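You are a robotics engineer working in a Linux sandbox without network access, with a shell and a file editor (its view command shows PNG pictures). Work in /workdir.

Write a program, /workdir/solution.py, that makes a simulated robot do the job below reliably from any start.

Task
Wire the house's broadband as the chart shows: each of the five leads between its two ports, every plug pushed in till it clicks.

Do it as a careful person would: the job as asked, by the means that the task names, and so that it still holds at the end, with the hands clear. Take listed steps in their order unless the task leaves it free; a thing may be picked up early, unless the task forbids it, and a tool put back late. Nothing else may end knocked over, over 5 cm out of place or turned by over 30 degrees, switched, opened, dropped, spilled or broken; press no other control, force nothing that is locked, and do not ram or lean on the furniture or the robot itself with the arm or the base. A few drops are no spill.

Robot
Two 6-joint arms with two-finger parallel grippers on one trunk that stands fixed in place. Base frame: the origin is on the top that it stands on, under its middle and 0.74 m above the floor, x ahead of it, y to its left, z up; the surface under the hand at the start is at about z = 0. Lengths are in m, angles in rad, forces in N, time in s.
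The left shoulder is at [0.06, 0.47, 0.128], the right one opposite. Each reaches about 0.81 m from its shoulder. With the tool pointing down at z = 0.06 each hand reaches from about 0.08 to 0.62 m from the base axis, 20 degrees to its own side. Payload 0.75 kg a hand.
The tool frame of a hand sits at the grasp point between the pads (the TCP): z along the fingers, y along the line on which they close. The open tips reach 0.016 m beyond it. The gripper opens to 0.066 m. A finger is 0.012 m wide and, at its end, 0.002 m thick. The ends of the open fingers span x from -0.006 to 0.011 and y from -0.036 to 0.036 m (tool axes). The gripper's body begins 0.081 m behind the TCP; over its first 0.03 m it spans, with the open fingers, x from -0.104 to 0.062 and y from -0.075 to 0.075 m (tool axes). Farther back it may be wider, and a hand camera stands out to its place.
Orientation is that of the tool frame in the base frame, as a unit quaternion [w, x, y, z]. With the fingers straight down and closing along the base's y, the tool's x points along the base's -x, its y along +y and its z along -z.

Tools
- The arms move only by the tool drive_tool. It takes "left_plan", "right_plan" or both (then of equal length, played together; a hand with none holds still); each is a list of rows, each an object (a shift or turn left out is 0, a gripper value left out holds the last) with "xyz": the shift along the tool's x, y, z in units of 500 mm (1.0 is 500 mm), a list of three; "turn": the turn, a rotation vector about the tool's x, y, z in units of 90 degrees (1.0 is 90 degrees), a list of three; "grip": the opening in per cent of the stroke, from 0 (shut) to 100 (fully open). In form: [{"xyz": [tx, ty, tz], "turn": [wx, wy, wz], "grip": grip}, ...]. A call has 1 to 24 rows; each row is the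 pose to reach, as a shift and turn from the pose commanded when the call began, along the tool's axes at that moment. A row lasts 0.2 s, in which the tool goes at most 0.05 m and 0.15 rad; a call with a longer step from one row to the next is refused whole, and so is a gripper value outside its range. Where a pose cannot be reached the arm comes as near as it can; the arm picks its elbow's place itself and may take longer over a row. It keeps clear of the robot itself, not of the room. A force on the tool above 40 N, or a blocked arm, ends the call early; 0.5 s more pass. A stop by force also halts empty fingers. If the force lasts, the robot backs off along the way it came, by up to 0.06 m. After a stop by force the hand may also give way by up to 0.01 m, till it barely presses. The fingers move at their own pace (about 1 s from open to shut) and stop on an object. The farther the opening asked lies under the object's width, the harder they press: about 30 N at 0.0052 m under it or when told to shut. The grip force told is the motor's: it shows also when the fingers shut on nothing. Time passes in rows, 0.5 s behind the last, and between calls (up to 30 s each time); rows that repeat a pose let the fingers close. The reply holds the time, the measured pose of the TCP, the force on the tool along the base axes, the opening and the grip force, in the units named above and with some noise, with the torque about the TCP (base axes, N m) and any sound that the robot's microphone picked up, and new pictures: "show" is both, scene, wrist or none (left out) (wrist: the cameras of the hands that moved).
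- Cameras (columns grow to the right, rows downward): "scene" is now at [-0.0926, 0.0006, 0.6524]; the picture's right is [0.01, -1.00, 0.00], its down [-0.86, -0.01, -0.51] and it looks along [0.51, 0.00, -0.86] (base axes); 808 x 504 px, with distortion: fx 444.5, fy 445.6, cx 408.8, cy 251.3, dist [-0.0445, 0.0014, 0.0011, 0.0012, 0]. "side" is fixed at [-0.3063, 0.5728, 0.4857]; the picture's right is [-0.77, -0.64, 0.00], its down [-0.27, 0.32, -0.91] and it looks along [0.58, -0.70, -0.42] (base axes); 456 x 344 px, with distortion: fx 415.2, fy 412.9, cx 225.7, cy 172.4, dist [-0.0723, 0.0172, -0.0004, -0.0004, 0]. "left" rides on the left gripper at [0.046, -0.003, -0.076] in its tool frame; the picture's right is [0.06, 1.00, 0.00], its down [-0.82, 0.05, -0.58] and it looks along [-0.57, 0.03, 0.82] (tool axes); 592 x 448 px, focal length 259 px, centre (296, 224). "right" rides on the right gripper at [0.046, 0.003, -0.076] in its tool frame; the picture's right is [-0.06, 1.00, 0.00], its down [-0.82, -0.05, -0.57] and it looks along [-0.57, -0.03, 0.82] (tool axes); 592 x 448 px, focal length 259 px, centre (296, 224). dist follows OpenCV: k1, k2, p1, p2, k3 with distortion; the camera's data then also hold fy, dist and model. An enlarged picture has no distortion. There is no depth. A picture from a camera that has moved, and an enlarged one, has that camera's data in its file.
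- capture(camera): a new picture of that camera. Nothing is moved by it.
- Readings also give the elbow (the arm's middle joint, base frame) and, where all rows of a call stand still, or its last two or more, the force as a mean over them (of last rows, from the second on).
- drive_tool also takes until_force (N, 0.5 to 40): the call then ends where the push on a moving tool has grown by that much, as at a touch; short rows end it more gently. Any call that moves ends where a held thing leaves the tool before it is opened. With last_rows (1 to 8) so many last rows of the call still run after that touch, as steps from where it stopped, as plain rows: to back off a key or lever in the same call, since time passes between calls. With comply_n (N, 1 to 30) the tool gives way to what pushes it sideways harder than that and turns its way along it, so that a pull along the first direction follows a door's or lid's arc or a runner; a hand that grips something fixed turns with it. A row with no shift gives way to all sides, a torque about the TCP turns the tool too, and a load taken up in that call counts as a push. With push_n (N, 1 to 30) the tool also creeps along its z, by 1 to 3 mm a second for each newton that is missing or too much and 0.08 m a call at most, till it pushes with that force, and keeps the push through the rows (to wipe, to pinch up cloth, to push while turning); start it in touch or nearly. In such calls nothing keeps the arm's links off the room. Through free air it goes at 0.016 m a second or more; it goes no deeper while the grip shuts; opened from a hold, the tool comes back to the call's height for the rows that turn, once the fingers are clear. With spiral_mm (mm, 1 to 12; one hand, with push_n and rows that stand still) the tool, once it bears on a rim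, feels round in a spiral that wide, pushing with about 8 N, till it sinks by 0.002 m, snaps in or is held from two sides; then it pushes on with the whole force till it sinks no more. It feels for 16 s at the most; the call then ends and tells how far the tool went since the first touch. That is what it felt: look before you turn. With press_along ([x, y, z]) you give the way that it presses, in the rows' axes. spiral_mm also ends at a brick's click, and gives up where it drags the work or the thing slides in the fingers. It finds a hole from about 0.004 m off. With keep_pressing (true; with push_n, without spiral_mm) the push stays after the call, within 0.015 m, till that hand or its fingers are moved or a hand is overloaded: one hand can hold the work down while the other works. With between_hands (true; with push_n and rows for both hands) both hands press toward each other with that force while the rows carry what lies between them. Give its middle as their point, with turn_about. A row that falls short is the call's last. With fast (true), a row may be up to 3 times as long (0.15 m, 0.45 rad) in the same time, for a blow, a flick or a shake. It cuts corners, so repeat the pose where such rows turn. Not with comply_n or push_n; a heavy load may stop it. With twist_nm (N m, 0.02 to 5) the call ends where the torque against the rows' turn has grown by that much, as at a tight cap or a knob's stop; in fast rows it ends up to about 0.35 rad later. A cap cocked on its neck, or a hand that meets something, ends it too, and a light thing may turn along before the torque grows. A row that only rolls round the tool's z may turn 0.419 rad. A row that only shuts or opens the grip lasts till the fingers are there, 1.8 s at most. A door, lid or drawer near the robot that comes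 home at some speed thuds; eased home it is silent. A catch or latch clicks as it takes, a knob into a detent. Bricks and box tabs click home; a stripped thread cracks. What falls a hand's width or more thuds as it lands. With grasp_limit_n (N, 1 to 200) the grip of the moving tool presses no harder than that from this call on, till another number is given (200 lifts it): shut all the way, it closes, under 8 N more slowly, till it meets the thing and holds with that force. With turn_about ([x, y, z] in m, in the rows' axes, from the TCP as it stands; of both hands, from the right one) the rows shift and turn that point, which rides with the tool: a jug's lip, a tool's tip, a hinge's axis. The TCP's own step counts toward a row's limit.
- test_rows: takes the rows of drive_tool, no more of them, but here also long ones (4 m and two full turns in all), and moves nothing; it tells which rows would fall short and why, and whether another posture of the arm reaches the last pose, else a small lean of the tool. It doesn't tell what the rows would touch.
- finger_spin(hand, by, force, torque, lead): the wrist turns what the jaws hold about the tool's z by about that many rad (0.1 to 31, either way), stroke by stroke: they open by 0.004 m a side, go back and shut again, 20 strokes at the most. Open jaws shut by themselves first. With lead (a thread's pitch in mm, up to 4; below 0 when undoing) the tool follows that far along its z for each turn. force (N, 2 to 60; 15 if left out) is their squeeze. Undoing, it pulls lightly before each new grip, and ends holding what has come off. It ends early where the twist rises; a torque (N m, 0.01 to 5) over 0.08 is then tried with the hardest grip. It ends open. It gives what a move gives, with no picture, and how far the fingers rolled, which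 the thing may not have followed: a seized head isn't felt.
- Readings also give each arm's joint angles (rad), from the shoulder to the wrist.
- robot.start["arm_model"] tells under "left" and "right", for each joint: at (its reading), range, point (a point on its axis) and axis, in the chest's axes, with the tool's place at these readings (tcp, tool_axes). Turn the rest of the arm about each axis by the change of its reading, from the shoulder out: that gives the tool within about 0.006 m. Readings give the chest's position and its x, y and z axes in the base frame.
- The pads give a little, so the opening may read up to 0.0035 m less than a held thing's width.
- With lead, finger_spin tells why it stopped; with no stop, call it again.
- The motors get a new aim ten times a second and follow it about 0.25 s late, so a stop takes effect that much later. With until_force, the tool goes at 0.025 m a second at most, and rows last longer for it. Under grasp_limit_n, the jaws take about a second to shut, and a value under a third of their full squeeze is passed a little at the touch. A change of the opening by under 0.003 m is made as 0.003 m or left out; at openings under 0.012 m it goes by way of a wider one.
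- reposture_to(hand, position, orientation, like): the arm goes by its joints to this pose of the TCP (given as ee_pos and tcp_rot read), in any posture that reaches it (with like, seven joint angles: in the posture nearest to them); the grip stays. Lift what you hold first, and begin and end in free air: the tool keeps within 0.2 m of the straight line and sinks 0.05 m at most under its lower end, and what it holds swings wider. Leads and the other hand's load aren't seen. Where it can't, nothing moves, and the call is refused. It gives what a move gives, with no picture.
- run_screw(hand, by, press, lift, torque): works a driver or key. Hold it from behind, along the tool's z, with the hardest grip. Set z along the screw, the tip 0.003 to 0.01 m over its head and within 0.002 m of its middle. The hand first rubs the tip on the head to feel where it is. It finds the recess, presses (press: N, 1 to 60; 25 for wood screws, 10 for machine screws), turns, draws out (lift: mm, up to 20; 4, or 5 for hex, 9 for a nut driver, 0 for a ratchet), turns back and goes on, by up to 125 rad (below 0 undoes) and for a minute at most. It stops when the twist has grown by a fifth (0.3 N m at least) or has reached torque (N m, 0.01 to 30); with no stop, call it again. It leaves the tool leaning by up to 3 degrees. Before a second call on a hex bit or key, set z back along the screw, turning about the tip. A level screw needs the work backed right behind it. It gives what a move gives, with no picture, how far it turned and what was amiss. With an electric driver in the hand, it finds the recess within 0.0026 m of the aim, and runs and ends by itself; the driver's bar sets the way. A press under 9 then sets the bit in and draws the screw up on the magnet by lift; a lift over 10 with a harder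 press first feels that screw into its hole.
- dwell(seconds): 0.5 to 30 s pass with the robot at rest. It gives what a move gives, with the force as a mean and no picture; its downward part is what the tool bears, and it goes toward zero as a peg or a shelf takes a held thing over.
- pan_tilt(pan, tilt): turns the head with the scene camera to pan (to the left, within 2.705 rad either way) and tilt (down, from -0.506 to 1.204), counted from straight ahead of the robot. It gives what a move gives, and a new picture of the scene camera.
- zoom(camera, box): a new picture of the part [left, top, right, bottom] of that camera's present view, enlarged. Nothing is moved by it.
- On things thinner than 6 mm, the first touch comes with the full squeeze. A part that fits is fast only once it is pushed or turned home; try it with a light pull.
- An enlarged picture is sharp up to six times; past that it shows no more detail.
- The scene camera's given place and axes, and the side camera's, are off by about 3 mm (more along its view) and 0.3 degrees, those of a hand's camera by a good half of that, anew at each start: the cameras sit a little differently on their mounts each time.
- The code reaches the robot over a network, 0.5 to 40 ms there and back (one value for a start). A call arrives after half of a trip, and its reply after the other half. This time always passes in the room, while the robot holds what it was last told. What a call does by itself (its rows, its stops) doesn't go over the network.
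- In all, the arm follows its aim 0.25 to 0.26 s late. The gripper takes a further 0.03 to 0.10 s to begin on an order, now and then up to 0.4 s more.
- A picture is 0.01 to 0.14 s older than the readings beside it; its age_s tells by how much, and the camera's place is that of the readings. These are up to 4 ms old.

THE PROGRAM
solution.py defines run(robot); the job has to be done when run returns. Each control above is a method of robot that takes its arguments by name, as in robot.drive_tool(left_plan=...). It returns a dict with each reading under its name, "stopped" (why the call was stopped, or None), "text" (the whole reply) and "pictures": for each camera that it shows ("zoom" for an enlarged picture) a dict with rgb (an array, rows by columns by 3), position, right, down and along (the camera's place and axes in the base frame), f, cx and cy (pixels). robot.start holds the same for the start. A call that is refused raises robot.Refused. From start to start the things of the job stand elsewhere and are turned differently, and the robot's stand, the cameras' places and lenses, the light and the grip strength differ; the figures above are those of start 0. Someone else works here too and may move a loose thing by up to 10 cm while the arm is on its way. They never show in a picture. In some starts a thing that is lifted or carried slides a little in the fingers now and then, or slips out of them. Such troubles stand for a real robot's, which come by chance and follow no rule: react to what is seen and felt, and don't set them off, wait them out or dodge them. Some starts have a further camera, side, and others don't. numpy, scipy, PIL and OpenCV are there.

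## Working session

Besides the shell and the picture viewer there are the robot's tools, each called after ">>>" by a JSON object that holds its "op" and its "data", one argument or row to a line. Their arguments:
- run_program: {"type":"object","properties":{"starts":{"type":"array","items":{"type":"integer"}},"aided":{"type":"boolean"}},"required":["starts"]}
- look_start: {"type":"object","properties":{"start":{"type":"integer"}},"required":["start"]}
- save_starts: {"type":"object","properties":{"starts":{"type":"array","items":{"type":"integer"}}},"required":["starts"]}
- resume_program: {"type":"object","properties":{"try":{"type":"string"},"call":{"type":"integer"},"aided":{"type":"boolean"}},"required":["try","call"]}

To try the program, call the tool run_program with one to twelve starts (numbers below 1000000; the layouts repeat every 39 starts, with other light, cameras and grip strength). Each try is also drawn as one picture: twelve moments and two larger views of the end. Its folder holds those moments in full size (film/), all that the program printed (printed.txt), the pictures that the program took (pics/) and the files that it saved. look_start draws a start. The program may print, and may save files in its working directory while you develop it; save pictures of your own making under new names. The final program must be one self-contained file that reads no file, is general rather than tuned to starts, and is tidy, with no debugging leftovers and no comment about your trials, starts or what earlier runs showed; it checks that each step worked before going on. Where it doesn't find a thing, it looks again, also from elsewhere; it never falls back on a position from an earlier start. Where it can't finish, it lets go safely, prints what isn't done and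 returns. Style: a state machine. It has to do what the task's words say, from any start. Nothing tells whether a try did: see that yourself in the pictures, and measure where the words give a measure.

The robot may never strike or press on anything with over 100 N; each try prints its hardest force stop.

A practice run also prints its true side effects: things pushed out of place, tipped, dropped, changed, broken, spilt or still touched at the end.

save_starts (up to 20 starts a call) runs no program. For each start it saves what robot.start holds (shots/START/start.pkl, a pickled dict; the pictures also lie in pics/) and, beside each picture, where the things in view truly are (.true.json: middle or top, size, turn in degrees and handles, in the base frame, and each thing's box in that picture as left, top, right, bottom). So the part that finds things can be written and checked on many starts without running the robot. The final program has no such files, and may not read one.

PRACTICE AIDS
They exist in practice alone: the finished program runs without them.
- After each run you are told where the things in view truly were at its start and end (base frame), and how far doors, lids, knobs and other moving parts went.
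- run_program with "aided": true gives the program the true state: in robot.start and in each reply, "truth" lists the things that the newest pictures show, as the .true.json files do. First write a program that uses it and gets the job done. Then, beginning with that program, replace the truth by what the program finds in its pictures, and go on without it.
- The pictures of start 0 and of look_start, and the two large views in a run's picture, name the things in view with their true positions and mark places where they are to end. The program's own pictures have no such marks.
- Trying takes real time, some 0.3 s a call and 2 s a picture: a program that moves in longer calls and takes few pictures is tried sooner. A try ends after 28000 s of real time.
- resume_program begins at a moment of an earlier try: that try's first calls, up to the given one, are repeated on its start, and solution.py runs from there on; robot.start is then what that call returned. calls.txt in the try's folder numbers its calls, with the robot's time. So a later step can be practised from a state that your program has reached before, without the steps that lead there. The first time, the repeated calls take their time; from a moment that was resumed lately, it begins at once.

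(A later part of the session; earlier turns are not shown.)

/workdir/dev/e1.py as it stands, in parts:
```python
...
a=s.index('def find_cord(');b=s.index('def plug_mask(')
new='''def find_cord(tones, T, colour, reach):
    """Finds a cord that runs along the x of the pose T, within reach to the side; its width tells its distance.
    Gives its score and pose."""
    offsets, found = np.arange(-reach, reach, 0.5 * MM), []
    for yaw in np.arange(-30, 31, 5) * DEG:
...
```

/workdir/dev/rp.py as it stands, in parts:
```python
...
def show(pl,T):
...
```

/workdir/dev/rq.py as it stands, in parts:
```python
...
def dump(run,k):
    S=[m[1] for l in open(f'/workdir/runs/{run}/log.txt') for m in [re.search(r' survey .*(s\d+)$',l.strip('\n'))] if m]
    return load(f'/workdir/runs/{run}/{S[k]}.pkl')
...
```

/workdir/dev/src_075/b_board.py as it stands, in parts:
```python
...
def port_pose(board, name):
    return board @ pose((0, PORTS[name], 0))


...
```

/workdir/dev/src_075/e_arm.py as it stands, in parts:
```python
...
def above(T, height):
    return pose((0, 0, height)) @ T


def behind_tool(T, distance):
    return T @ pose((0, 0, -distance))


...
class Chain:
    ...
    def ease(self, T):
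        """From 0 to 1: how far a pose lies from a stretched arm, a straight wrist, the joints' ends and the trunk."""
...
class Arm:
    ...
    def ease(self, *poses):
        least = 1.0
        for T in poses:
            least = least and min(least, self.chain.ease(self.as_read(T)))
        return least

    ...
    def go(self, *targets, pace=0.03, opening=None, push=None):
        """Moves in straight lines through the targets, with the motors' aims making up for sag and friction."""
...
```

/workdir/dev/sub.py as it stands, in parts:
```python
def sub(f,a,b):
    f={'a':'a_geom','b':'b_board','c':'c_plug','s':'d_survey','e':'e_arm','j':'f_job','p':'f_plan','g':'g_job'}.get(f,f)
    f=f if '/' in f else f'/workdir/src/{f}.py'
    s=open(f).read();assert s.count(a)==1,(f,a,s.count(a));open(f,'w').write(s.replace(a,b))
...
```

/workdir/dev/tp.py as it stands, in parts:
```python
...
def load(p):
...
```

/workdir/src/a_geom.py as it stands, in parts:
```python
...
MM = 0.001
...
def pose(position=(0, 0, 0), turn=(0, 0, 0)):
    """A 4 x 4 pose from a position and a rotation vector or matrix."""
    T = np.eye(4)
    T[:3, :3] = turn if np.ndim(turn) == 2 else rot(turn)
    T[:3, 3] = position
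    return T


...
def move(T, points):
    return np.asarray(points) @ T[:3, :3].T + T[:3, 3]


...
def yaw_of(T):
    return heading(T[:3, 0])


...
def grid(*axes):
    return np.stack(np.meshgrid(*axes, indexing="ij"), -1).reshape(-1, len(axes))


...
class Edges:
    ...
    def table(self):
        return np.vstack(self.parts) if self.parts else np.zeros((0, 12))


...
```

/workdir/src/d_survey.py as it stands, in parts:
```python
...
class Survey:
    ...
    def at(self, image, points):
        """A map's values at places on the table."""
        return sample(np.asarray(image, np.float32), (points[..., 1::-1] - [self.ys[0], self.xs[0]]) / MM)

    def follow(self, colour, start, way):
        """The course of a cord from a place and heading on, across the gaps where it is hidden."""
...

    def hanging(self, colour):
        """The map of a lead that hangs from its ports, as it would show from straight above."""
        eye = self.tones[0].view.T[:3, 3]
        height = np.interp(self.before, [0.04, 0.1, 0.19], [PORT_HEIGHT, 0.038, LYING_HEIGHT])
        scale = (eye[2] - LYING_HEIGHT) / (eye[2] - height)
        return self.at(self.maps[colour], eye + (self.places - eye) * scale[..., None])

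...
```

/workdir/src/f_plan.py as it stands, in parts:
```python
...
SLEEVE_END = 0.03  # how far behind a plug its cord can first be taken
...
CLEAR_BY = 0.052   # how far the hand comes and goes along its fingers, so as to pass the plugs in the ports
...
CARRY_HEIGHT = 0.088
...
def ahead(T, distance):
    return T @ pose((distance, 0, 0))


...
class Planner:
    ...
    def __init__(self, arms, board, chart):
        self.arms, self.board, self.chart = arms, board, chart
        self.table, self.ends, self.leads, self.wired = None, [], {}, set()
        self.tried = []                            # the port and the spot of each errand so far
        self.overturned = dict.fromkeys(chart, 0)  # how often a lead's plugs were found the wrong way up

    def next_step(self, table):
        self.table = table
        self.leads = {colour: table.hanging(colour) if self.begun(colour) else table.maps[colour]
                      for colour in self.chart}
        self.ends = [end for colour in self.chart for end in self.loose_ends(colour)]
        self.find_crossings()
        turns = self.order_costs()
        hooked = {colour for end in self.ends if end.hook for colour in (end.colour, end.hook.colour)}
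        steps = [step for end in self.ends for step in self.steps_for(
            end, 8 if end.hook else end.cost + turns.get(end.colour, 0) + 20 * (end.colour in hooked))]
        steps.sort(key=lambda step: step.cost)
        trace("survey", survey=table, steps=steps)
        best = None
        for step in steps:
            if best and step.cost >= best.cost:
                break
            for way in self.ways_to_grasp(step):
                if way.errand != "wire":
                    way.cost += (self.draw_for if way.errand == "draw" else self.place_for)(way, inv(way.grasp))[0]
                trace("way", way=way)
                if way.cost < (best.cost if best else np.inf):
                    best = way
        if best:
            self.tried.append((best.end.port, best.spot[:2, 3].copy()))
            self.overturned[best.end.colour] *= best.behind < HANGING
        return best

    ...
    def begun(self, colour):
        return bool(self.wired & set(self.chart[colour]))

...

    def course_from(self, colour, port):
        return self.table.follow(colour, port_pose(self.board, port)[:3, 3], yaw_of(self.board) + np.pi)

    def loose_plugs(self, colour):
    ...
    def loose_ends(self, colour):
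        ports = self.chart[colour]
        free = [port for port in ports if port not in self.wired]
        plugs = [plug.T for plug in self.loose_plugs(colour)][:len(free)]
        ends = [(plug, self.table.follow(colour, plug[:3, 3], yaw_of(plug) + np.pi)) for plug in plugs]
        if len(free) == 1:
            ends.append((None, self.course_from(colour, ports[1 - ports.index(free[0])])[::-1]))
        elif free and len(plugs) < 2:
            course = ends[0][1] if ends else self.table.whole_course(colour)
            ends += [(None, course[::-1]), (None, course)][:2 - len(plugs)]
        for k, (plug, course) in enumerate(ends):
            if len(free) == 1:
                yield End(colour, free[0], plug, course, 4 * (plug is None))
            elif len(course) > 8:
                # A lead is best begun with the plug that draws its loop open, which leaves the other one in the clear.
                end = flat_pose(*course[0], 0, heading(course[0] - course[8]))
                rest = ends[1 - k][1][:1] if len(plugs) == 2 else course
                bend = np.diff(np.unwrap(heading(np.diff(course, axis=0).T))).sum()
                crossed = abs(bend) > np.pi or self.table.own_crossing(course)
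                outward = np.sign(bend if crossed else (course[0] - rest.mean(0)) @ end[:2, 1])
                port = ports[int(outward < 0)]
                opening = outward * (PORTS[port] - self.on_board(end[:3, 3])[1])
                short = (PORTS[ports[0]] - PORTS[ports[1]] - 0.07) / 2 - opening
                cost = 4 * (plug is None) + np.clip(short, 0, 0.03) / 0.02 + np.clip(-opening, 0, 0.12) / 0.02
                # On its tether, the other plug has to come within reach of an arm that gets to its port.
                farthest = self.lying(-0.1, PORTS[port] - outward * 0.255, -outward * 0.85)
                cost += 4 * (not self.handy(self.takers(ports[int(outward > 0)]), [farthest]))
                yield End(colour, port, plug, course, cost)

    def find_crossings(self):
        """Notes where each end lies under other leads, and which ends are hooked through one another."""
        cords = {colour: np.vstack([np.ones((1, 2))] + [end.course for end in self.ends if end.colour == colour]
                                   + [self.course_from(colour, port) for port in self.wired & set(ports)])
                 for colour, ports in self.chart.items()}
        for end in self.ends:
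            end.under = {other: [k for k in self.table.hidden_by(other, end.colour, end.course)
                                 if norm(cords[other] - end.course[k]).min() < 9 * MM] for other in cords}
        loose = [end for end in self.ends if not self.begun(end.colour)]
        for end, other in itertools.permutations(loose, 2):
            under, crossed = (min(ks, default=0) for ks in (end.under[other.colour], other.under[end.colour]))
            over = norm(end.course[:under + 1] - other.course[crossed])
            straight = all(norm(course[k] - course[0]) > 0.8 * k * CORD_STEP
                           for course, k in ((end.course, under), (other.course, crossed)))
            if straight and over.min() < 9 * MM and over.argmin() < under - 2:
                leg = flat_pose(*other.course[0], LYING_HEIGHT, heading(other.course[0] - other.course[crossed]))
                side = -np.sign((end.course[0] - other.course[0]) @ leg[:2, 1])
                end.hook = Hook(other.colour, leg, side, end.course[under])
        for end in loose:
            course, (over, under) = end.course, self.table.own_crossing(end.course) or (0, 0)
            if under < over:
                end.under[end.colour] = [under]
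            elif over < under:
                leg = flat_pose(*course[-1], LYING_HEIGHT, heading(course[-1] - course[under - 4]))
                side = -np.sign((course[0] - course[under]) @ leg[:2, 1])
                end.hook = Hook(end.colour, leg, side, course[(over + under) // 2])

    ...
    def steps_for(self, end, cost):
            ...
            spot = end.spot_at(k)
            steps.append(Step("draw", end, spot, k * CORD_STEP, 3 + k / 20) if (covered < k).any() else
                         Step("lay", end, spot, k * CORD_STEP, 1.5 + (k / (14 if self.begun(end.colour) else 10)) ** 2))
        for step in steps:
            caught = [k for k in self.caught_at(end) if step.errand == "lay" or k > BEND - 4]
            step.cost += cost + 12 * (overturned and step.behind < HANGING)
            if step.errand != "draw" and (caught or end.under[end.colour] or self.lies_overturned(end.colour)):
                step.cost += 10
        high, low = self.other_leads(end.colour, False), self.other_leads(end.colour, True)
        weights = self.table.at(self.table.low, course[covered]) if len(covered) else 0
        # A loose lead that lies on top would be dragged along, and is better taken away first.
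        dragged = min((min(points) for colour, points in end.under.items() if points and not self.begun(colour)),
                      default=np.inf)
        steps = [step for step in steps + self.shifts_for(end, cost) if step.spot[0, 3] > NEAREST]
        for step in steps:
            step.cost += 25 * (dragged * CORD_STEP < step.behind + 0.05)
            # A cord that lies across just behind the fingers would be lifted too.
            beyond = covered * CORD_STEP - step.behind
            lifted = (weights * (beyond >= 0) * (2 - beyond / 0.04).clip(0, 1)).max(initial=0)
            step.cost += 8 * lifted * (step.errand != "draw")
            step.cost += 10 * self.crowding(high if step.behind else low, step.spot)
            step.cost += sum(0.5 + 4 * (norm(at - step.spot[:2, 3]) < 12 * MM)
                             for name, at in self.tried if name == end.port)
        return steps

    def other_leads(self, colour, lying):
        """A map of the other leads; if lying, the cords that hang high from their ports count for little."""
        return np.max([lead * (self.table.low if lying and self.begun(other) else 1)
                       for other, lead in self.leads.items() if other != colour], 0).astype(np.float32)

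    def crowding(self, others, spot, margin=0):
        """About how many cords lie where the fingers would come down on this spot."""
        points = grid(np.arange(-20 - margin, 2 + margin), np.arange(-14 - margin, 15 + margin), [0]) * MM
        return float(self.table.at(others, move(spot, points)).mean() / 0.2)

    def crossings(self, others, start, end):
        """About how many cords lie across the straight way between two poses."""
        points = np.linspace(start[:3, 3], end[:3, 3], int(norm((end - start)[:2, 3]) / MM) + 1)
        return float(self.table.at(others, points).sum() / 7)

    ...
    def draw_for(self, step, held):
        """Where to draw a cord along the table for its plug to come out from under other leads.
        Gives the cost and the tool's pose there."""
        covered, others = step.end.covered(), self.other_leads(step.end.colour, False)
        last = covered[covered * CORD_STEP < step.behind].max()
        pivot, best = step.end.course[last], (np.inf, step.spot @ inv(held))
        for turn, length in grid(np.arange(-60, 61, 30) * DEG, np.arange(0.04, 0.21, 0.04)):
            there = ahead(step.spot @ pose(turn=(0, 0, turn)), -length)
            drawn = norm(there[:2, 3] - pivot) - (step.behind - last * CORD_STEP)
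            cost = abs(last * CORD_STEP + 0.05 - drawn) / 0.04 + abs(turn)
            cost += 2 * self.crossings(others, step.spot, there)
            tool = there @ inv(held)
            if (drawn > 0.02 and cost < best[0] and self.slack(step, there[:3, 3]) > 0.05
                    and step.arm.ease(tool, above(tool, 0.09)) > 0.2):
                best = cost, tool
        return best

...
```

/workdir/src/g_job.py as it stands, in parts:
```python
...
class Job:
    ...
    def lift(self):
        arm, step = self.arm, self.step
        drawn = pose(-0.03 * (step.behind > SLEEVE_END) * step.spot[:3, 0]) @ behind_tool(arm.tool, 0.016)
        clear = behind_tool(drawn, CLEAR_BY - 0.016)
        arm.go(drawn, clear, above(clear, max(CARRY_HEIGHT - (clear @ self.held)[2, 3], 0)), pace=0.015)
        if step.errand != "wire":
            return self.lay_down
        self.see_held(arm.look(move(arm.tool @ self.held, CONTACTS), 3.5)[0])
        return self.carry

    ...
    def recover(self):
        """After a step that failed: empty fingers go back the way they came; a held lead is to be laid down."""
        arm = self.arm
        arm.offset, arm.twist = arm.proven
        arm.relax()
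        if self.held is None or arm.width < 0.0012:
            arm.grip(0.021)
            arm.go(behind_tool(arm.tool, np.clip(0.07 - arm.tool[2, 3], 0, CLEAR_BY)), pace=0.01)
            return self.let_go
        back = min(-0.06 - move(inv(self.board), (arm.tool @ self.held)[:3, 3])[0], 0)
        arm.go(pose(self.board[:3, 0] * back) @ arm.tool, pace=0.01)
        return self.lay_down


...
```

```bash
cd /workdir/dev && cat tp.py | head -30; cat > cw.py <<'E'
# patches of the other leads round each step's spot, with the outcome
from tp import *
import re,os
from multiprocessing import Pool
def one(a):
    run,s,l,out=a
    try:
        pl,T=load(f'{run}/{s}.pkl');pl.table=T
    except Exception as e: return None
    m=re.match(r'[\d.]+ step (\w+) (.*) (left|right) (\w+) ?(\S*)',l);col,port,err,beh=m[1],m[2],m[4],float(m[5] or 0)
    pl.leads={c:T.hanging(c) if pl.begun(c) else T.maps[c] for c in pl.chart}
    ends=[e for e in pl.loose_ends(col) if e.port==port and e.plug is not None]
    if not ends: return None
    pts=move(ends[0].plug,grid(np.arange(-60,21),np.arange(-30,31),[0])*MM)
    return dict(run=run[14:],s=s,l=l.strip(),out=out,wired=set(pl.wired),P={c:T.at(pl.leads[c],pts).reshape(81,61).astype('f2') for c in pl.chart if c!=col and pl.begun(c)},low=float(T.at(T.low,ends[0].plug[None,:3,3])[0]))
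J=[]
for run in sorted(glob.glob('/workdir/runs/0[5-9]*')):
    if not os.path.exists(run+'/log.txt'): continue
    cur=None;n=0
    for l in open(run+'/log.txt'):
        m=re.search(r' survey .*(s\d+)$',l.strip('\n'))
        if m: s=m[1];cur=None
        if re.search(r' step .* (wire|False) 0',l) and n>=2 and os.path.exists(f'{run}/{s}.pkl'): cur=[];J.append((run,s,l,cur))
        elif 'state seated' in l: n+=1
        elif cur is not None and re.search('trouble|overturned| width | down ',l): cur.append(l.strip())
print(len(J),flush=True)
with Pool(2) as p: pickle.dump([r for r in p.map(one,J) if r],open('cw.pkl','wb'))
E
time python3 cw.py
```

```text
# replay planner on survey dumps
from vis import *
import time,types
G=src();globals().update(G)
def load(p):
    d=pickle.load(open(p,'rb'))
    if 'views' not in d: return None
    n=int(p.split('start')[1].split('/')[0])
    st=pickle.load(open(f'/workdir/shots/{n%39 if n%39<27 else 0}/start.pkl','rb'))
    rb=types.SimpleNamespace(start=st);arms=[Arm(rb,'left'),Arm(rb,'right')]
    for a,c in zip(arms,d['cal']): a.offset,a.twist=c
    P=Planner(arms,d['board'],d['chart']);P.wired=d['wired'];P.tried=d['tried'];P.overturned=d.get('overturned',P.overturned)
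    return P,Survey([unview(G,v) for v in d['views']],d['board'])
1203
Still running in the background as job /tmp/bash_jobs.1000/fa05edde49a0 (pid 13149).
```

```bash
cd /workdir/dev && cp -r ../src src_079 && cat sub.py && python3 - <<'E'
from sub import sub
sub('s','''    def hanging(self, colour):
        """The map of a lead that hangs from its ports, as it would show from straight above."""''','''    def map_of(self, courses):
        """A map of some pieces of cord."""
        lines = [np.int32((course[:, ::-1] - [self.ys[0], self.xs[0]]) / MM) for course in courses]
        return cv2.polylines(np.zeros_like(self.shade), lines, False, 1, 6)

    def hanging(self, lead):
        """The map of a lead that hangs from its ports, as it would show from straight above."""''')
sub('s','return self.at(self.maps[colour], eye +','return self.at(lead, eye +')
sub('p','''        self.table, self.ends, self.leads, self.wired = None, [], {}, set()
''','''        self.table, self.ends, self.wired = None, [], set()
        self.leads, self.wired_legs = {}, {}       # for each lead: the map of all of it, and of what hangs by a port
''')
sub('p','''        self.leads = {colour: table.hanging(colour) if self.begun(colour) else table.maps[colour]
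                      for colour in self.chart}
''','''        for colour, lead in table.maps.items():
            self.leads[colour] = table.hanging(lead) if self.begun(colour) else lead
            self.wired_legs[colour] = table.hanging(table.map_of(course[:20] for course in self.wired_courses(colour)))
''')
sub('p','''    def course_from(self, colour, port):
        return self.table.follow(colour, port_pose(self.board, port)[:3, 3], yaw_of(self.board) + np.pi)
''','''    def wired_courses(self, colour):
        """The course of a lead from each port that it is wired to."""
        return [self.table.follow(colour, port_pose(self.board, port)[:3, 3], yaw_of(self.board) + np.pi)
                for port in self.wired & set(self.chart[colour])]
''')
sub('p','''self.course_from(colour, ports[1 - ports.index(free[0])])[::-1]''','''self.wired_courses(colour)[0][::-1]''')
sub('p','''                                   + [self.course_from(colour, port) for port in self.wired & set(ports)])
                 for colour, ports in self.chart.items()}''','''                                   + self.wired_courses(colour)) for colour in self.chart}''')
sub('p','''        """A map of the other leads; if lying, the cords that hang high from their ports count for little."""
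        return np.max([lead * (self.table.low if lying and self.begun(other) else 1)
                       for other, lead in self.leads.items() if other != colour], 0).astype(np.float32)
''','''        """A map of the other leads and of this one's wired leg.
        If lying, the cords that hang high from their ports count for little."""
        return np.max([lead * (self.table.low if lying and self.begun(other) else 1)
                       for other, lead in {**self.leads, colour: self.wired_legs[colour]}.items()], 0)
''')
sub('p','''            cost += 2 * self.crossings(others, step.spot, there)
''','''            cost += 8 * self.crossings(others, step.spot, ahead(there, -0.025))  # the fingers would drag these along
''')
sub('g','''        """After a step that failed: empty fingers go back the way they came; a held lead is to be laid down."""''','''        """After a step that failed: a lifted lead is to be laid down; else the fingers go back the way they came."""''')
sub('g','''        if self.held is None or arm.width < 0.0012:
''','''        if self.held is None or arm.width < 0.0012 or self.step.errand == "draw":
''')
sub('g','''        drawn = pose(-0.03 * (step.behind > SLEEVE_END) * step.spot[:3, 0]) @ behind_tool(arm.tool, 0.016)
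        clear = behind_tool(drawn, CLEAR_BY - 0.016)
        arm.go(drawn, clear, above(clear, max(CARRY_HEIGHT - (clear @ self.held)[2, 3], 0)), pace=0.015)
''','''        for back in (0.03 * (step.behind > SLEEVE_END), 0):
            drawn = pose(-back * step.spot[:3, 0]) @ behind_tool(arm.tool, 0.016)
            clear = behind_tool(drawn, CLEAR_BY - 0.016)
            way = drawn, clear, above(clear, max(CARRY_HEIGHT - (clear @ self.held)[2, 3], 0))
            if arm.ease(*way):
                break
        arm.go(*way, pace=0.015)
''')
E
grep -n "course_from" ../src/*.py *.py | grep -v solution_ | head; grep -n "^def sample" -A12 ../src/a_geom.py; grep -n "^HUES" -B1 -A3 ../src/*.py; cat ../src/d_chart.py
```

```text
def sub(f,a,b):
    f={'a':'a_geom','b':'b_board','c':'c_plug','s':'d_survey','e':'e_arm','j':'f_job','p':'f_plan','g':'g_job'}.get(f,f)
    f=f if '/' in f else f'/workdir/src/{f}.py'
    s=open(f).read();assert s.count(a)==1,(f,a,s.count(a));open(f,'w').write(s.replace(a,b))
def rep(f,start,end,new):
    f={'a':'a_geom','b':'b_board','c':'c_plug','s':'d_survey','e':'e_arm','p':'f_plan','g':'g_job'}.get(f,f);f=f'/workdir/src/{f}.py'
    s=open(f).read();assert s.count(start)==1,(start,s.count(start));a=s.index(start);b=s.index(end,a+len(start)) if end else len(s);open(f,'w').write(s[:a]+new+s[b:])
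122:def sample(image, pixels):
123-    """Bilinear samples of an image at an array of (column, row) places."""
124-    flat = np.asarray(pixels, np.float32).reshape(-1, 2)
125-    padded = np.zeros((-(-len(flat) // 1024) * 1024, 2), np.float32)
126-    padded[:len(flat)] = flat
127-    out = cv2.remap(image, padded.reshape(-1, 1024, 2), None, cv2.INTER_LINEAR, borderMode=cv2.BORDER_REPLICATE)
128-    return out.reshape((-1,) + image.shape[2:])[:len(flat)].reshape(pixels.shape[:-1] + image.shape[2:])
129-
130-
131-# -------------------------------------------------------------- edge fitting
132-
133-class Edges:
134-    """Points on a model's edges: place, direction, the side that counts as outward, the step in
../src/c_plug.py-16-# Hues as log(red / green) and log(blue / green), less those of the table top.
../src/c_plug.py:17:HUES = {"grey": (-0.06, 0.13), "blue": (-0.45, 0.62), "green": (-0.60, -0.39),
../src/c_plug.py-18-        "yellow": (0.13, -1.05), "red": (1.0, 0.03)}
../src/c_plug.py-19-
../src/c_plug.py-20-


# ------------------------------------------------------------------ the chart

CHART_BEHIND = 0.205  # about how far it stands behind the ports


def outline(ink, width):
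    """What some writing looks like, whatever its size."""
    rows, columns = np.nonzero(ink)
    ink = ink[rows.min():rows.max() + 1, columns.min():columns.max() + 1].astype(np.float32)
    small = blur(cv2.resize(ink, (width, 18), interpolation=cv2.INTER_AREA), 1).ravel()
    return unit(small - small.mean())


def text_match(ink, text):
    """How much this writing looks like the text: up to 1."""
    matches = []
    for font in (cv2.FONT_HERSHEY_SIMPLEX, cv2.FONT_HERSHEY_COMPLEX):
        page = cv2.putText(np.zeros((120, 400), np.uint8), text, (20, 90), font, 3, 255, 9)
        matches.append(outline(ink, 13 * len(text)) @ outline(page > 127, 13 * len(text)))
    return max(matches)


def name_matches(ink):
    """How much a label looks like each port's name."""
    columns = np.flatnonzero(ink.any(0))
    widest = np.diff(columns).argmax()
    spaced = np.diff(columns)[widest] > 0.28 * ink.any(1).sum()
    parts = np.hsplit(ink, [columns[widest] + 1]) if spaced else [ink]
    return [np.mean([text_match(*pair) for pair in zip(parts, name.split())]) if len(parts) == len(name.split()) else 0
            for name in PORTS]


def read_chart(view, board):
    """The two ports of each lead, the left one first, as the chart gives them; None if it can't be read."""
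    zs, ys = np.arange(0.36, -0.06, -MM), np.arange(0.45, -0.55, -MM)
    places = grid(zs, ys, [CHART_BEHIND])[:, ::-1]
    sheet = sample(blur(view.rgb, 0.5), view.pixels(move(inv(view.T) @ board, places))).reshape(len(zs), len(ys), 3)
    tones = logs(sheet) - logs(cv2.morphologyEx(blur(sheet, 1.5), cv2.MORPH_CLOSE, np.ones((45, 45), np.uint8)))
    _, marks, boxes, _ = cv2.connectedComponentsWithStats((tones.min(2) < -0.2).astype(np.uint8))
    bars = [k for k, (_, _, w, h, _) in enumerate(boxes) if 100 < w < 220 and 12 < h < w / 3]
    groups = [[k for k in bars if np.abs(boxes[k, [0, 2]] - boxes[first, [0, 2]]).max() < 20] for first in bars]
    bars = max(groups, key=len, default=[])
    if len(bars) != len(HUES):
        return None
    _, letters, sizes, middles = cv2.connectedComponentsWithStats((tones.max(2) < -0.6).astype(np.uint8))
    hues, labels = [], []
    for bar in bars:
        rows, columns = np.nonzero(marks == bar)
        hues.append(hue_of(np.median(tones[rows, columns][columns < columns.min() + 15], 0)))
        for end, side in ((columns.min(), -1), (columns.max(), 1)):
            level = rows[np.abs(columns - end) < 12].mean()
            away = (middles[:, 0] - end) * side
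            word = (away > 0) & (away < 135) & (np.abs(middles[:, 1] - level) < 13) & (np.abs(sizes[:, 3] - 25) < 14)
            if not word.any():
                return None
            labels.append(name_matches(word[letters]))
    match = np.array(labels)
    rows, chosen = linear_sum_assignment(-match)
    trace("chart", match[rows, chosen], match[rows, chosen] - np.sort(match, 1)[:, -2])
    if (match[rows, chosen] < np.maximum(match.max(1) - 0.1, 0.35)).any():
        return None
    names = np.array(list(PORTS))[chosen].reshape(-1, 2).tolist()
    _, colours = linear_sum_assignment(norm(np.array(hues)[:, None] - np.array(list(HUES.values()))))
    return {list(HUES)[colour]: sorted(pair, key=lambda name: -PORTS[name]) for colour, pair in zip(colours, names)}
```

```bash
cd /workdir/dev && cat > cw2.py <<'E'
import pickle,numpy as np,re
R=pickle.load(open('cw.pkl','rb'));print(len(R))
rows=[]
for r in R:
    if not r['P']: continue
    def cross(P,x0=-30,x1=-2,y=12): return min(P[60+x0:60+x1,30+s*y].astype('f4').sum()/7 for s in(-1,0,1))
    c=max(cross(P) for P in r['P'].values())
    A=np.max(list(r['P'].values()),0).astype('f4');cr=A[40:62,16:45].mean()/.2
    o=' '.join(r['out']);bad=bool(re.search('trouble (hover|descend|straddle|grasp|lift)',o));w=re.findall(r'width (\S+)',o)
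    rows.append((c,cr,r['low'],bad,r['run'],r['s'],r['l'],w,re.findall(r'trouble (\w+)',o),'overturned' in o))
rows.sort(key=lambda r:-r[0])
for r in rows[:40]: print('%.2f %.2f %.2f'%r[:3],*r[3:])
for lo,hi in((0,.1),(.1,.3),(.3,.6),(.6,.9),(.9,1.2),(1.2,9)):
    S=[r for r in rows if lo<=r[1]<hi and r[0]<.3];print(lo,hi,len(S),sum(r[3] for r in S),'low>.4:',sum(r[2]>.4 for r in S),sum(r[3] for r in S if r[2]>.4))
E
python3 cw2.py
```

```text
1199
0.66 1.05 1.00 False 056_start61 s067 405.8 step yellow LAN 4 right wire 0 ['0.0131'] [] True
0.60 1.10 1.00 False 056_start61 s061 362.9 step yellow LAN 4 right wire 0 ['0.0131'] [] True
0.60 0.69 0.28 True 069_start28 s068 496.1 step red ROOM 4 right wire 0 ['0.0128'] ['lift'] False
0.13 0.00 1.00 True 050_start24 s070 433.2 step green ROOM 2 right False 0 ['0.0136'] ['lift'] False
0.06 0.55 0.20 True 079_start223 s091 654.1 step red ROOM 4 right wire 0 ['0.0142'] ['lift'] False
0.01 0.76 0.90 True 069_start145 s288 2143.1 step red ROOM 4 right wire 0 [] ['hover'] False
0.00 0.00 0.37 False 050_start16 s024 160.5 step blue LAN 3 right False 0 ['0.0127'] [] False
0.00 0.00 0.35 False 050_start16 s032 208.7 step blue ROOM 1 right False 0 ['0.013'] [] False
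0.00 0.00 0.20 False 050_start16 s040 265.9 step green ROOM 2 right False 0 ['0.0127'] [] False
0.00 0.00 0.65 False 050_start16 s048 317.4 step green LAN 1 left False 0 ['0.0127'] [] False
0.00 0.00 0.42 False 050_start16 s056 367.4 step grey WAN left False 0 ['0.0127'] [] False
0.00 0.00 0.20 False 050_start16 s064 415.8 step grey LINE left False 0 ['0.0127'] [] False
0.00 0.00 0.64 False 050_start16 s072 463.3 step yellow LAN 4 right False 0 ['0.0127'] [] False
0.00 0.00 1.00 False 050_start16 s080 511.7 step yellow ROOM 3 right False 0 ['0.0127'] [] False
0.00 0.00 0.54 False 050_start17 s025 144.9 step blue LAN 3 right False 0 ['0.0128'] [] False
0.00 0.00 0.49 False 050_start17 s033 190.8 step blue ROOM 1 right False 0 ['0.0128'] [] False
0.00 0.00 0.35 False 050_start17 s041 240.0 step yellow LAN 4 right False 0 ['0.0128'] [] False
0.00 0.00 0.42 False 050_start17 s049 285.7 step yellow ROOM 3 right False 0 ['0.0128'] [] False
0.00 0.00 1.00 False 050_start17 s060 376.0 step green ROOM 2 right False 0 ['0.0128'] [] False
0.00 0.00 0.89 False 050_start17 s068 431.6 step green LAN 1 left False 0 ['0.0128'] [] False
0.00 0.00 0.53 False 050_start17 s083 526.6 step grey WAN left False 0 ['0.0128'] [] False
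0.00 0.00 0.65 False 050_start17 s094 614.0 step grey LINE left False 0 ['0.0128'] [] False
0.00 0.00 0.21 False 050_start18 s021 125.3 step red ROOM 4 right False 0 ['0.0129'] [] False
0.00 0.00 0.21 True 050_start18 s029 174.4 step red LAN 2 left False 0 [] ['descend'] False
0.00 0.00 0.71 False 050_start18 s035 249.2 step red LAN 2 left False 0 ['0.0129'] [] False
0.00 0.00 0.29 False 050_start18 s047 311.3 step yellow LAN 4 right False 0 ['0.0129'] [] False
0.00 0.00 0.49 False 050_start18 s055 360.6 step yellow ROOM 3 right False 0 ['0.0129'] [] False
0.00 0.00 1.00 False 050_start18 s066 445.9 step green ROOM 2 right False 0 ['0.0129'] [] False
0.00 0.44 0.64 True 050_start18 s080 538.7 step green LAN 1 left False 0 [] ['descend'] False
0.00 0.00 0.82 True 050_start18 s086 609.6 step green LAN 1 left False 0 [] ['descend'] False
0.00 0.00 0.82 True 050_start18 s089 640.6 step green LAN 1 left False 0 [] ['descend'] False
0.00 0.00 0.82 False 050_start18 s092 670.7 step green LAN 1 left False 0 ['0.0132'] [] False
0.00 0.00 1.00 False 050_start18 s100 728.2 step grey LINE left False 0 ['0.0129'] [] False
0.00 0.22 0.34 False 050_start18 s108 775.6 step grey WAN left False 0 ['0.0129'] [] False
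0.00 0.00 0.58 False 050_start19 s021 131.7 step blue LAN 3 left False 0 ['0.013'] [] False
0.00 0.00 0.69 False 050_start19 s029 183.2 step blue ROOM 1 right False 0 ['0.013'] [] False
0.00 0.00 1.00 False 050_start19 s037 234.7 step yellow LAN 4 right False 0 ['0.013'] [] False
0.00 0.00 1.00 False 050_start19 s045 280.7 step yellow ROOM 3 right False 0 ['0.013'] [] False
0.00 0.00 0.20 False 050_start19 s056 373.7 step grey WAN left False 0 ['0.013'] [] False
0.00 0.00 0.20 False 050_start19 s064 430.0 step grey LINE left False 0 ['0.013'] [] False
0 0.1 1145 113 low>.4: 910 98
0.1 0.3 20 8 low>.4: 16 7
0.3 0.6 9 7 low>.4: 4 3
0.6 0.9 14 10 low>.4: 7 4
0.9 1.2 5 3 low>.4: 1 1
1.2 9 3 3 low>.4: 0 0
```

```bash
cd /workdir/dev && cat >> cw2.py <<'E'
print()
for r in sorted(rows,key=lambda r:r[4]):
    if r[1]>.1: print('%.2f %.2f %.2f'%r[:3],*r[3:])
S=[r for r in rows if r[1]<=.1 and r[4]>'067'];print(len(S),sum(r[3] for r in S))
E
python3 cw2.py | tail -n +48; python3 - <<'E'
import glob,re,collections
C=collections.Counter()
for run in sorted(glob.glob('/workdir/runs/0[67]*')):
    try: L=open(run+'/log.txt').read()
    except: continue
    if run[14:17]<'066': continue
    for b in L.split(' step ')[1:]:
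        m=re.match(r'(\w+) (.*) (left|right) (\w+) ?(\S*)',b);beh=float(m[5] or 0)
        k=(m[4],0 if not beh else 30 if beh<.035 else 'cord')
        C[k,'n']+=1;C[k,'bad']+=bool(re.search('trouble (?!survey)',b))
for k in sorted({k for k,_ in C},key=str): print(k,C[k,'n'],C[k,'bad'])
E
```

```text
0.00 0.44 0.64 True 050_start18 s080 538.7 step green LAN 1 left False 0 [] ['descend'] False
0.00 0.22 0.34 False 050_start18 s108 775.6 step grey WAN left False 0 ['0.0129'] [] False
0.00 0.17 0.78 True 050_start21 s048 340.4 step green ROOM 2 right False 0 ['0.0128'] ['lift'] False
0.00 0.16 1.00 True 050_start21 s078 581.5 step blue LAN 3 right False 0 ['0.0128'] ['lift'] False
0.00 0.22 1.00 True 050_start21 s093 736.1 step green ROOM 2 right False 0 ['0.0128'] ['lift'] False
0.00 0.15 1.00 True 050_start21 s098 773.7 step green ROOM 2 right False 0 ['0.0128'] ['lift'] False
0.00 0.25 1.00 True 050_start21 s120 987.0 step green ROOM 2 right False 0 [] ['descend'] False
0.00 0.55 0.20 True 050_start24 s021 122.2 step yellow LAN 4 left False 0 [] ['descend'] False
0.00 0.87 0.20 True 050_start24 s090 576.7 step yellow LAN 4 left False 0 [] ['descend'] False
0.00 1.30 0.20 True 050_start24 s093 606.7 step yellow LAN 4 left False 0 [] ['descend'] False
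0.00 0.54 0.43 True 050_start26 s040 268.0 step yellow LAN 4 right False 0 [] ['descend'] False
0.00 0.76 0.34 True 050_start26 s083 556.2 step yellow LAN 4 right False 0 [] ['descend'] False
0.00 0.74 0.66 True 050_start26 s089 615.6 step yellow LAN 4 right False 0 ['0'] ['grasp'] False
0.00 0.92 0.85 True 050_start26 s154 1161.9 step yellow LAN 4 right False 0 [] ['descend', 'survey'] False
0.00 0.14 0.45 True 051_start26 s054 360.0 step blue ROOM 1 right wire 0 ['0.0114'] ['lift'] False
0.00 0.47 0.37 True 051_start26 s058 395.6 step blue ROOM 1 right wire 0 ['0'] ['grasp'] False
0.00 0.47 0.37 True 051_start26 s064 422.7 step blue ROOM 1 right wire 0 ['0'] ['grasp'] False
0.00 0.20 0.48 False 051_start26 s084 562.9 step yellow LAN 4 right wire 0 ['0.0128'] [] False
0.00 0.18 0.75 False 052_start26 s042 300.7 step blue ROOM 1 right wire 0 ['0.0128'] [] False
0.00 0.12 0.80 False 056_start24 s096 645.5 step red LAN 2 left wire 0 ['0.013'] [] False
0.00 1.02 0.20 True 056_start40 s029 180.7 step red LAN 2 left wire 0 [] ['descend'] False
0.66 1.05 1.00 False 056_start61 s067 405.8 step yellow LAN 4 right wire 0 ['0.0131'] [] True
0.60 1.10 1.00 False 056_start61 s061 362.9 step yellow LAN 4 right wire 0 ['0.0131'] [] True
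0.00 0.72 1.00 False 056_start61 s114 718.7 step yellow ROOM 3 right wire 0 ['0.0131'] [] True
0.00 0.79 1.00 False 056_start61 s128 818.0 step yellow LAN 4 right wire 0 ['0.0131'] [] True
0.00 0.16 0.20 False 064_start41 s049 263.0 step red ROOM 4 right wire 0 ['0.0128'] [] False
0.00 0.62 0.20 False 065_start52 s041 227.6 step red ROOM 4 right wire 0 ['0.0128'] [] False
0.00 1.17 0.20 True 065_start52 s049 279.6 step red LAN 2 left wire 0 [] ['hover'] False
0.01 0.76 0.90 True 069_start145 s288 2143.1 step red ROOM 4 right wire 0 [] ['hover'] False
0.00 0.88 0.20 True 069_start145 s068 507.9 step red ROOM 4 right wire 0 [] ['descend'] True
0.00 1.49 0.20 True 069_start145 s082 616.8 step red ROOM 4 right wire 0 ['0'] ['grasp'] True
0.00 0.96 0.22 False 069_start145 s132 970.3 step red ROOM 4 right wire 0 ['0.0127'] [] True
0.00 0.44 0.92 True 069_start145 s275 2057.6 step red ROOM 4 right wire 0 [] ['hover'] False
0.60 0.69 0.28 True 069_start28 s068 496.1 step red ROOM 4 right wire 0 ['0.0128'] ['lift'] False
0.00 0.11 1.00 False 069_start66 s085 597.2 step green ROOM 2 right wire 0 ['0.013'] [] False
0.00 0.88 0.20 True 069_start67 s068 474.1 step red ROOM 4 right wire 0 [] ['descend'] True
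0.00 1.31 0.20 True 069_start67 s086 634.3 step red ROOM 4 right wire 0 [] ['descend'] True
0.00 0.20 1.00 True 069_start67 s158 1156.3 step red ROOM 4 right wire 0 [] ['descend'] True
0.00 0.15 1.00 False 070_start91 s044 310.2 step red ROOM 4 right wire 0 ['0.013'] [] False
0.00 0.80 0.90 True 070_start91 s104 811.1 step red LAN 2 left wire 0 [] ['descend'] True
0.00 0.15 1.00 False 070_start91 s236 1772.5 step red LAN 2 left wire 0 ['0.0112'] [] True
0.00 0.70 0.37 True 070_start91 s286 2158.3 step red LAN 2 left wire 0 [] ['descend'] True
0.00 0.80 0.60 True 070_start91 s303 2291.1 step red LAN 2 left wire 0 [] ['descend'] True
0.00 0.16 0.20 False 072_start80 s029 172.4 step red ROOM 4 right wire 0 ['0.0127'] [] False
0.00 0.60 0.20 False 072_start91 s037 227.4 step red ROOM 4 right wire 0 ['0.0127'] [] False
0.00 0.68 0.74 False 073_start102 s091 683.7 step red LAN 2 left wire 0 ['0.0127'] [] False
0.00 0.13 1.00 False 073_start144 s072 536.2 step blue LAN 3 left wire 0 ['0.013'] [] False
0.00 0.10 0.82 False 073_start99 s060 428.3 step green LAN 1 left wire 0 ['0.0128'] [] False
0.00 0.30 0.99 False 074_start69 s076 553.9 step blue LAN 3 right wire 0 ['0.0129'] [] False
0.00 0.91 0.20 False 074_start71 s045 317.9 step yellow LAN 4 right wire 0 ['0.0129'] [] False
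0.00 0.15 0.20 True 075_start113 s237 1268.4 step green ROOM 2 right wire 0 [] ['descend'] False
0.00 0.67 0.20 True 079_start157 s036 250.8 step red ROOM 4 right wire 0 [] ['straddle'] False
0.06 0.55 0.20 True 079_start223 s091 654.1 step red ROOM 4 right wire 0 ['0.0142'] ['lift'] False
0.00 0.29 1.00 False 079_start223 s228 1763.7 step red ROOM 4 right wire 0 ['0.0113'] [] True
657 65
('draw', 'cord') 117 28
('lay', 'cord') 63 7
('lay', 0) 50 12
('lay', 30) 67 18
('layhook', 0) 30 0
('layhook', 30) 1 0
('shift', 'cord') 70 42
('shifthook', 'cord') 2 0
('turnhook', 'cord') 6 2
('wire', 0) 828 89
```

```bash
cd /workdir/dev && python3 - <<'E'
from sub import sub
import re
sub('p','''    def other_leads(self, colour, lying):
        """A map of the other leads and of this one's wired leg.
        If lying, the cords that hang high from their ports count for little."""
        return np.max([lead * (self.table.low if lying and self.begun(other) else 1)
                       for other, lead in {**self.leads, colour: self.wired_legs[colour]}.items()], 0)
''','''    def other_leads(self, colour):
        """A map of the other leads and of this one's wired leg."""
        return np.max([self.wired_legs[other] if other == colour else lead for other, lead in self.leads.items()], 0)
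''')
sub('p','''        high, low = self.other_leads(end.colour, False), self.other_leads(end.colour, True)
''','''        others = self.other_leads(end.colour)
''')
sub('p','self.crowding(high if step.behind else low, step.spot)','self.crowding(others, step.spot)')
f='/workdir/src/f_plan.py';s=open(f).read();s=s.replace('other_leads(step.end.colour, False)','other_leads(step.end.colour)');open(f,'w').write(s)
E
cat > rk.py <<'E'
# replay pkl surveys: rk.py RUN_startS:sNNN ...
from rp import *
from multiprocessing import Pool
import io,contextlib
np.set_printoptions(precision=3,suppress=True)
def one(a):
    run,s=a.split(':');o=io.StringIO()
    with contextlib.redirect_stdout(o): print(a,end=' ');show(*load(f'/workdir/runs/{run}/{s}.pkl'))
    return o.getvalue()
with Pool(2) as p: print(*p.map(one,sys.argv[1:]),sep='')
E
grep -h ' survey .*s[0-9]*$' ../runs/079_start126/log.txt | awk '{print $1,$NF}' | tail -8 | tr '\n' ' '; echo; python3 rk.py 079_start223:s091 079_start223:s094 079_start223:s100 079_start223:s104 079_start157:s036 074_start71:s045 072_start91:s037 069_start67:s068 069_start28:s068 069_start145:s068 065_start52:s041 065_start52:s049 056_start40:s029 079_start126:s099 079_start126:s081
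```

```text
458.7 s073 517.3 s081 551.3 s085 589.8 s091 636.0 s099 686.2 s103 730.1 s107 787.2 s115 
079_start223:s091 wired 9
  end red ROOM 4 plug 91 cost 0.0 {'green': [22, 23]} 
  end red ROOM 4 - 91 cost 4.0 {'green': [14, 14]} 
   red>ROOM 4 wire0 6.0 | red>ROOM 4 draw125 6.9 | red>ROOM 4 draw135 7.0 | red>ROOM 4 draw145 8.1 | red>ROOM 4 draw155 8.2 | red>ROOM 4 draw125 9.5 | red>ROOM 4 lay45 9.9 | red>ROOM 4 draw135 10.0
  => red ROOM 4 wire 0 right from [ 0.443 -0.015] -3 
079_start223:s094 wired 9
  end red ROOM 4 plug 91 cost 0.0 {'blue': [2, 2], 'green': [24, 24]} 
  end red ROOM 4 - 91 cost 4.0 {'green': [15, 16]} 
   red>ROOM 4 wire0 4.9 | red>ROOM 4 draw55 5.1 | red>ROOM 4 draw65 5.8 | red>ROOM 4 draw75 6.7 | red>ROOM 4 draw55 8.1 | red>ROOM 4 draw65 8.8 | red>ROOM 4 draw85 9.7 | red>ROOM 4 draw85 12.7
  => red ROOM 4 wire 0 right from [ 0.439 -0.043] -18 
079_start223:s100 wired 9
  end red ROOM 4 plug 91 cost 0.0 {'blue': [6, 6], 'green': [26, 27], 'yellow': [7, 8]} 
  end red ROOM 4 - 90 cost 4.0 {'green': [16, 17]} 
   red>ROOM 4 draw145 9.6 | red>ROOM 4 draw155 9.7 | red>ROOM 4 draw105 9.7 | red>ROOM 4 draw95 10.5 | red>ROOM 4 draw85 10.6 | red>ROOM 4 draw145 10.7 | red>ROOM 4 draw95 10.8 | red>ROOM 4 draw105 10.9
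  => red ROOM 4 draw 0.145 right from [ 0.302 -0.015] -18 to [ 0.264 -0.003] -18 cost 3.6
079_start223:s104 wired 9
  end red ROOM 4 plug 91 cost 0.0 {'blue': [5, 5], 'green': [25, 25], 'yellow': [9, 10]} 
  end red ROOM 4 - 91 cost 4.0 {'green': [16, 16], 'yellow': [1, 2]} 
   red>ROOM 4 wire0 8.0 | red>ROOM 4 draw135 8.7 | red>ROOM 4 draw145 9.8 | red>ROOM 4 draw155 9.9 | red>ROOM 4 draw105 10.6 | red>ROOM 4 draw95 11.0 | red>ROOM 4 draw135 11.3 | red>ROOM 4 draw225 12.0
  => red ROOM 4 wire 0 right from [ 0.43  -0.067] -30 
079_start157:s036 wired 3
  end red ROOM 4 plug 91 cost 0.0 {'blue': [30, 62]} 
  end red ROOM 4 - 91 cost 4.0 {'blue': [21, 54]} 
   red>ROOM 4 lay30 3.7 | red>ROOM 4 lay45 4.5 | red>ROOM 4 lay55 4.8 | red>ROOM 4 lay30 6.7 | red>ROOM 4 lay45 7.5 | red>ROOM 4 lay55 7.8
  => red ROOM 4 lay 0.03 right from [ 0.432 -0.046] -12 to [ 0.368 -0.016] -15 cost 1.0
074_start71:s045 wired 4
  end grey WAN plug 91 cost 0.2 {'green': [14, 85]} 
  end grey LINE plug 91 cost 0.0 {'green': [12, 83]} 
   yell>LAN 4 lay30 24.6 | yell>LAN 4 lay45 25.3 | gree>ROOM 2 lay0 25.8 | gree>ROOM 2 lay30 26.0
  => yellow LAN 4 lay 0.03 right from [ 0.408 -0.244] 12 to [ 0.32  -0.221] 17 cost 0.9
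072_start91:s037 wired 4
  end grey LINE plug 91 cost 0.4 {'green': [74, 75]} 
  end grey WAN plug 91 cost 4.0 {'green': [22, 23]} 
  end red ROOM 4 plug 91 cost 0.0 {'blue': [34, 34]} 
  end red LAN 2 plug 91 cost 2.7 {'blue': [64, 64]} 
   red>ROOM 4 wire0 28.0 | red>ROOM 4 draw185 28.5 | red>ROOM 4 draw175 28.6 | red>ROOM 4 draw175 31.6 | red>ROOM 4 draw185 31.6
  => red ROOM 4 wire 0 right from [0.287 0.06 ] 18 
069_start67:s068 wired 7
  end red ROOM 4 plug 91 cost 0.0 {'blue': [1, 2], 'green': [35, 35]} 
  end red ROOM 4 - 91 cost 4.0 {'green': [30, 31]} 
   red>ROOM 4 draw75 5.4 | red>ROOM 4 draw85 5.5 | red>ROOM 4 draw95 5.8 | red>ROOM 4 draw75 8.4 | red>ROOM 4 draw85 8.5 | red>ROOM 4 draw135 10.5 | red>ROOM 4 draw145 10.8 | red>ROOM 4 draw105 10.8
  => red ROOM 4 draw 0.075 right from [0.376 0.007] -5 to [ 0.34 -0.01] 25 cost 1.1
069_start28:s068 wired 7
  end red ROOM 4 plug 91 cost 0.0 {'green': [22, 23]} 
  end red ROOM 4 - 91 cost 4.0 {'green': [16, 16]} 
   red>ROOM 4 draw125 6.9 | red>ROOM 4 draw225 7.9 | red>ROOM 4 draw135 8.0 | red>ROOM 4 draw145 8.1 | red>ROOM 4 lay45 9.0 | red>ROOM 4 draw215 9.0 | red>ROOM 4 draw125 9.0 | red>ROOM 4 lay30 9.1
  => red ROOM 4 draw 0.125 right from [0.308 0.005] -23 to [0.234 0.036] -23 cost 2.1
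069_start145:s068 wired 7
  end red ROOM 4 plug 91 cost 0.0 {'blue': [1, 1], 'green': [34, 34]} 
  end red ROOM 4 - 91 cost 4.0 {'green': [29, 30]} 
   red>ROOM 4 draw75 5.2 | red>ROOM 4 draw85 5.4 | red>ROOM 4 draw95 5.8 | red>ROOM 4 draw105 6.9 | red>ROOM 4 draw75 8.2 | red>ROOM 4 draw85 8.4 | red>ROOM 4 draw105 9.9 | red>ROOM 4 draw135 10.2
  => red ROOM 4 draw 0.075 right from [0.375 0.002] -10 to [ 0.337 -0.011] 20 cost 1.0
065_start52:s041 wired 4
  end grey WAN plug 91 cost 4.0 {'green': [22, 23]} 
  end grey LINE plug 91 cost 0.3 {'green': [73, 74]} 
  end red ROOM 4 plug 91 cost 0.0 {'blue': [33, 34]} 
  end red LAN 2 plug 91 cost 2.7 {'blue': [63, 63]} 
   red>ROOM 4 wire0 28.2 | red>ROOM 4 draw175 28.3 | red>ROOM 4 draw185 28.5 | red>ROOM 4 draw175 31.4 | red>ROOM 4 draw185 31.6 | red>ROOM 4 draw195 31.9
  => red ROOM 4 wire 0 right from [0.288 0.06 ] 15 
065_start52:s049 wired 5
  end grey WAN plug 91 cost 4.0 {'green': [22, 23]} 
  end grey LINE plug 91 cost 0.4 {'green': [73, 74]} 
  end red LAN 2 plug 91 cost 0.0 {'blue': [0, 0]} 
   red>LAN 2 draw45 6.7 | red>LAN 2 draw45 9.7 | red>LAN 2 lay30 17.2 | red>LAN 2 lay30 20.2
  => red LAN 2 draw 0.045 left from [0.262 0.048] 37 to [0.222 0.043] 7 cost 0.9
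056_start40:s029 wired 3
  end red LAN 2 plug 91 cost 0.0 {'blue': [62, 62]} 
  end red LAN 2 - 91 cost 4.0 {'blue': [53, 54]} 
   red>LAN 2 lay30 7.4 | red>LAN 2 lay30 10.4 | red>LAN 2 lay115 21.0 | red>LAN 2 lay135 22.7 | red>LAN 2 lay115 24.0 | red>LAN 2 lay125 24.3 | red>LAN 2 lay135 inf | red>LAN 2 lay145 inf
  => red LAN 2 lay 0.03 left from [0.424 0.056] 33 to [0.37  0.073] 29 cost 0.5
079_start126:s099 wired 9
  end green ROOM 2 plug 91 cost 0.0 {'grey': [58, 59]} 
  end green ROOM 2 - 91 cost 4.0 {'grey': [53, 53]} 
   gree>ROOM 2 lay85 6.3 | gree>ROOM 2 lay95 6.7 | gree>ROOM 2 lay105 6.8 | gree>ROOM 2 lay115 7.2 | gree>ROOM 2 lay125 7.6 | gree>ROOM 2 lay135 8.1 | gree>ROOM 2 lay75 8.8 | gree>ROOM 2 lay30 8.9
  => green ROOM 2 lay 0.085 right from [0.272 0.086] 25 to [ 0.203 -0.02 ] -30 cost 2.9
079_start126:s081 wired 8
  end green ROOM 2 plug 91 cost 0.0 {'grey': [65, 66]} 
  end green LAN 1 plug 91 cost 7.2 {'grey': [31, 32]} 
   gree>LAN 1 wire0 29.2
  => green LAN 1 wire 0 left from [0.327 0.204] 3 
```

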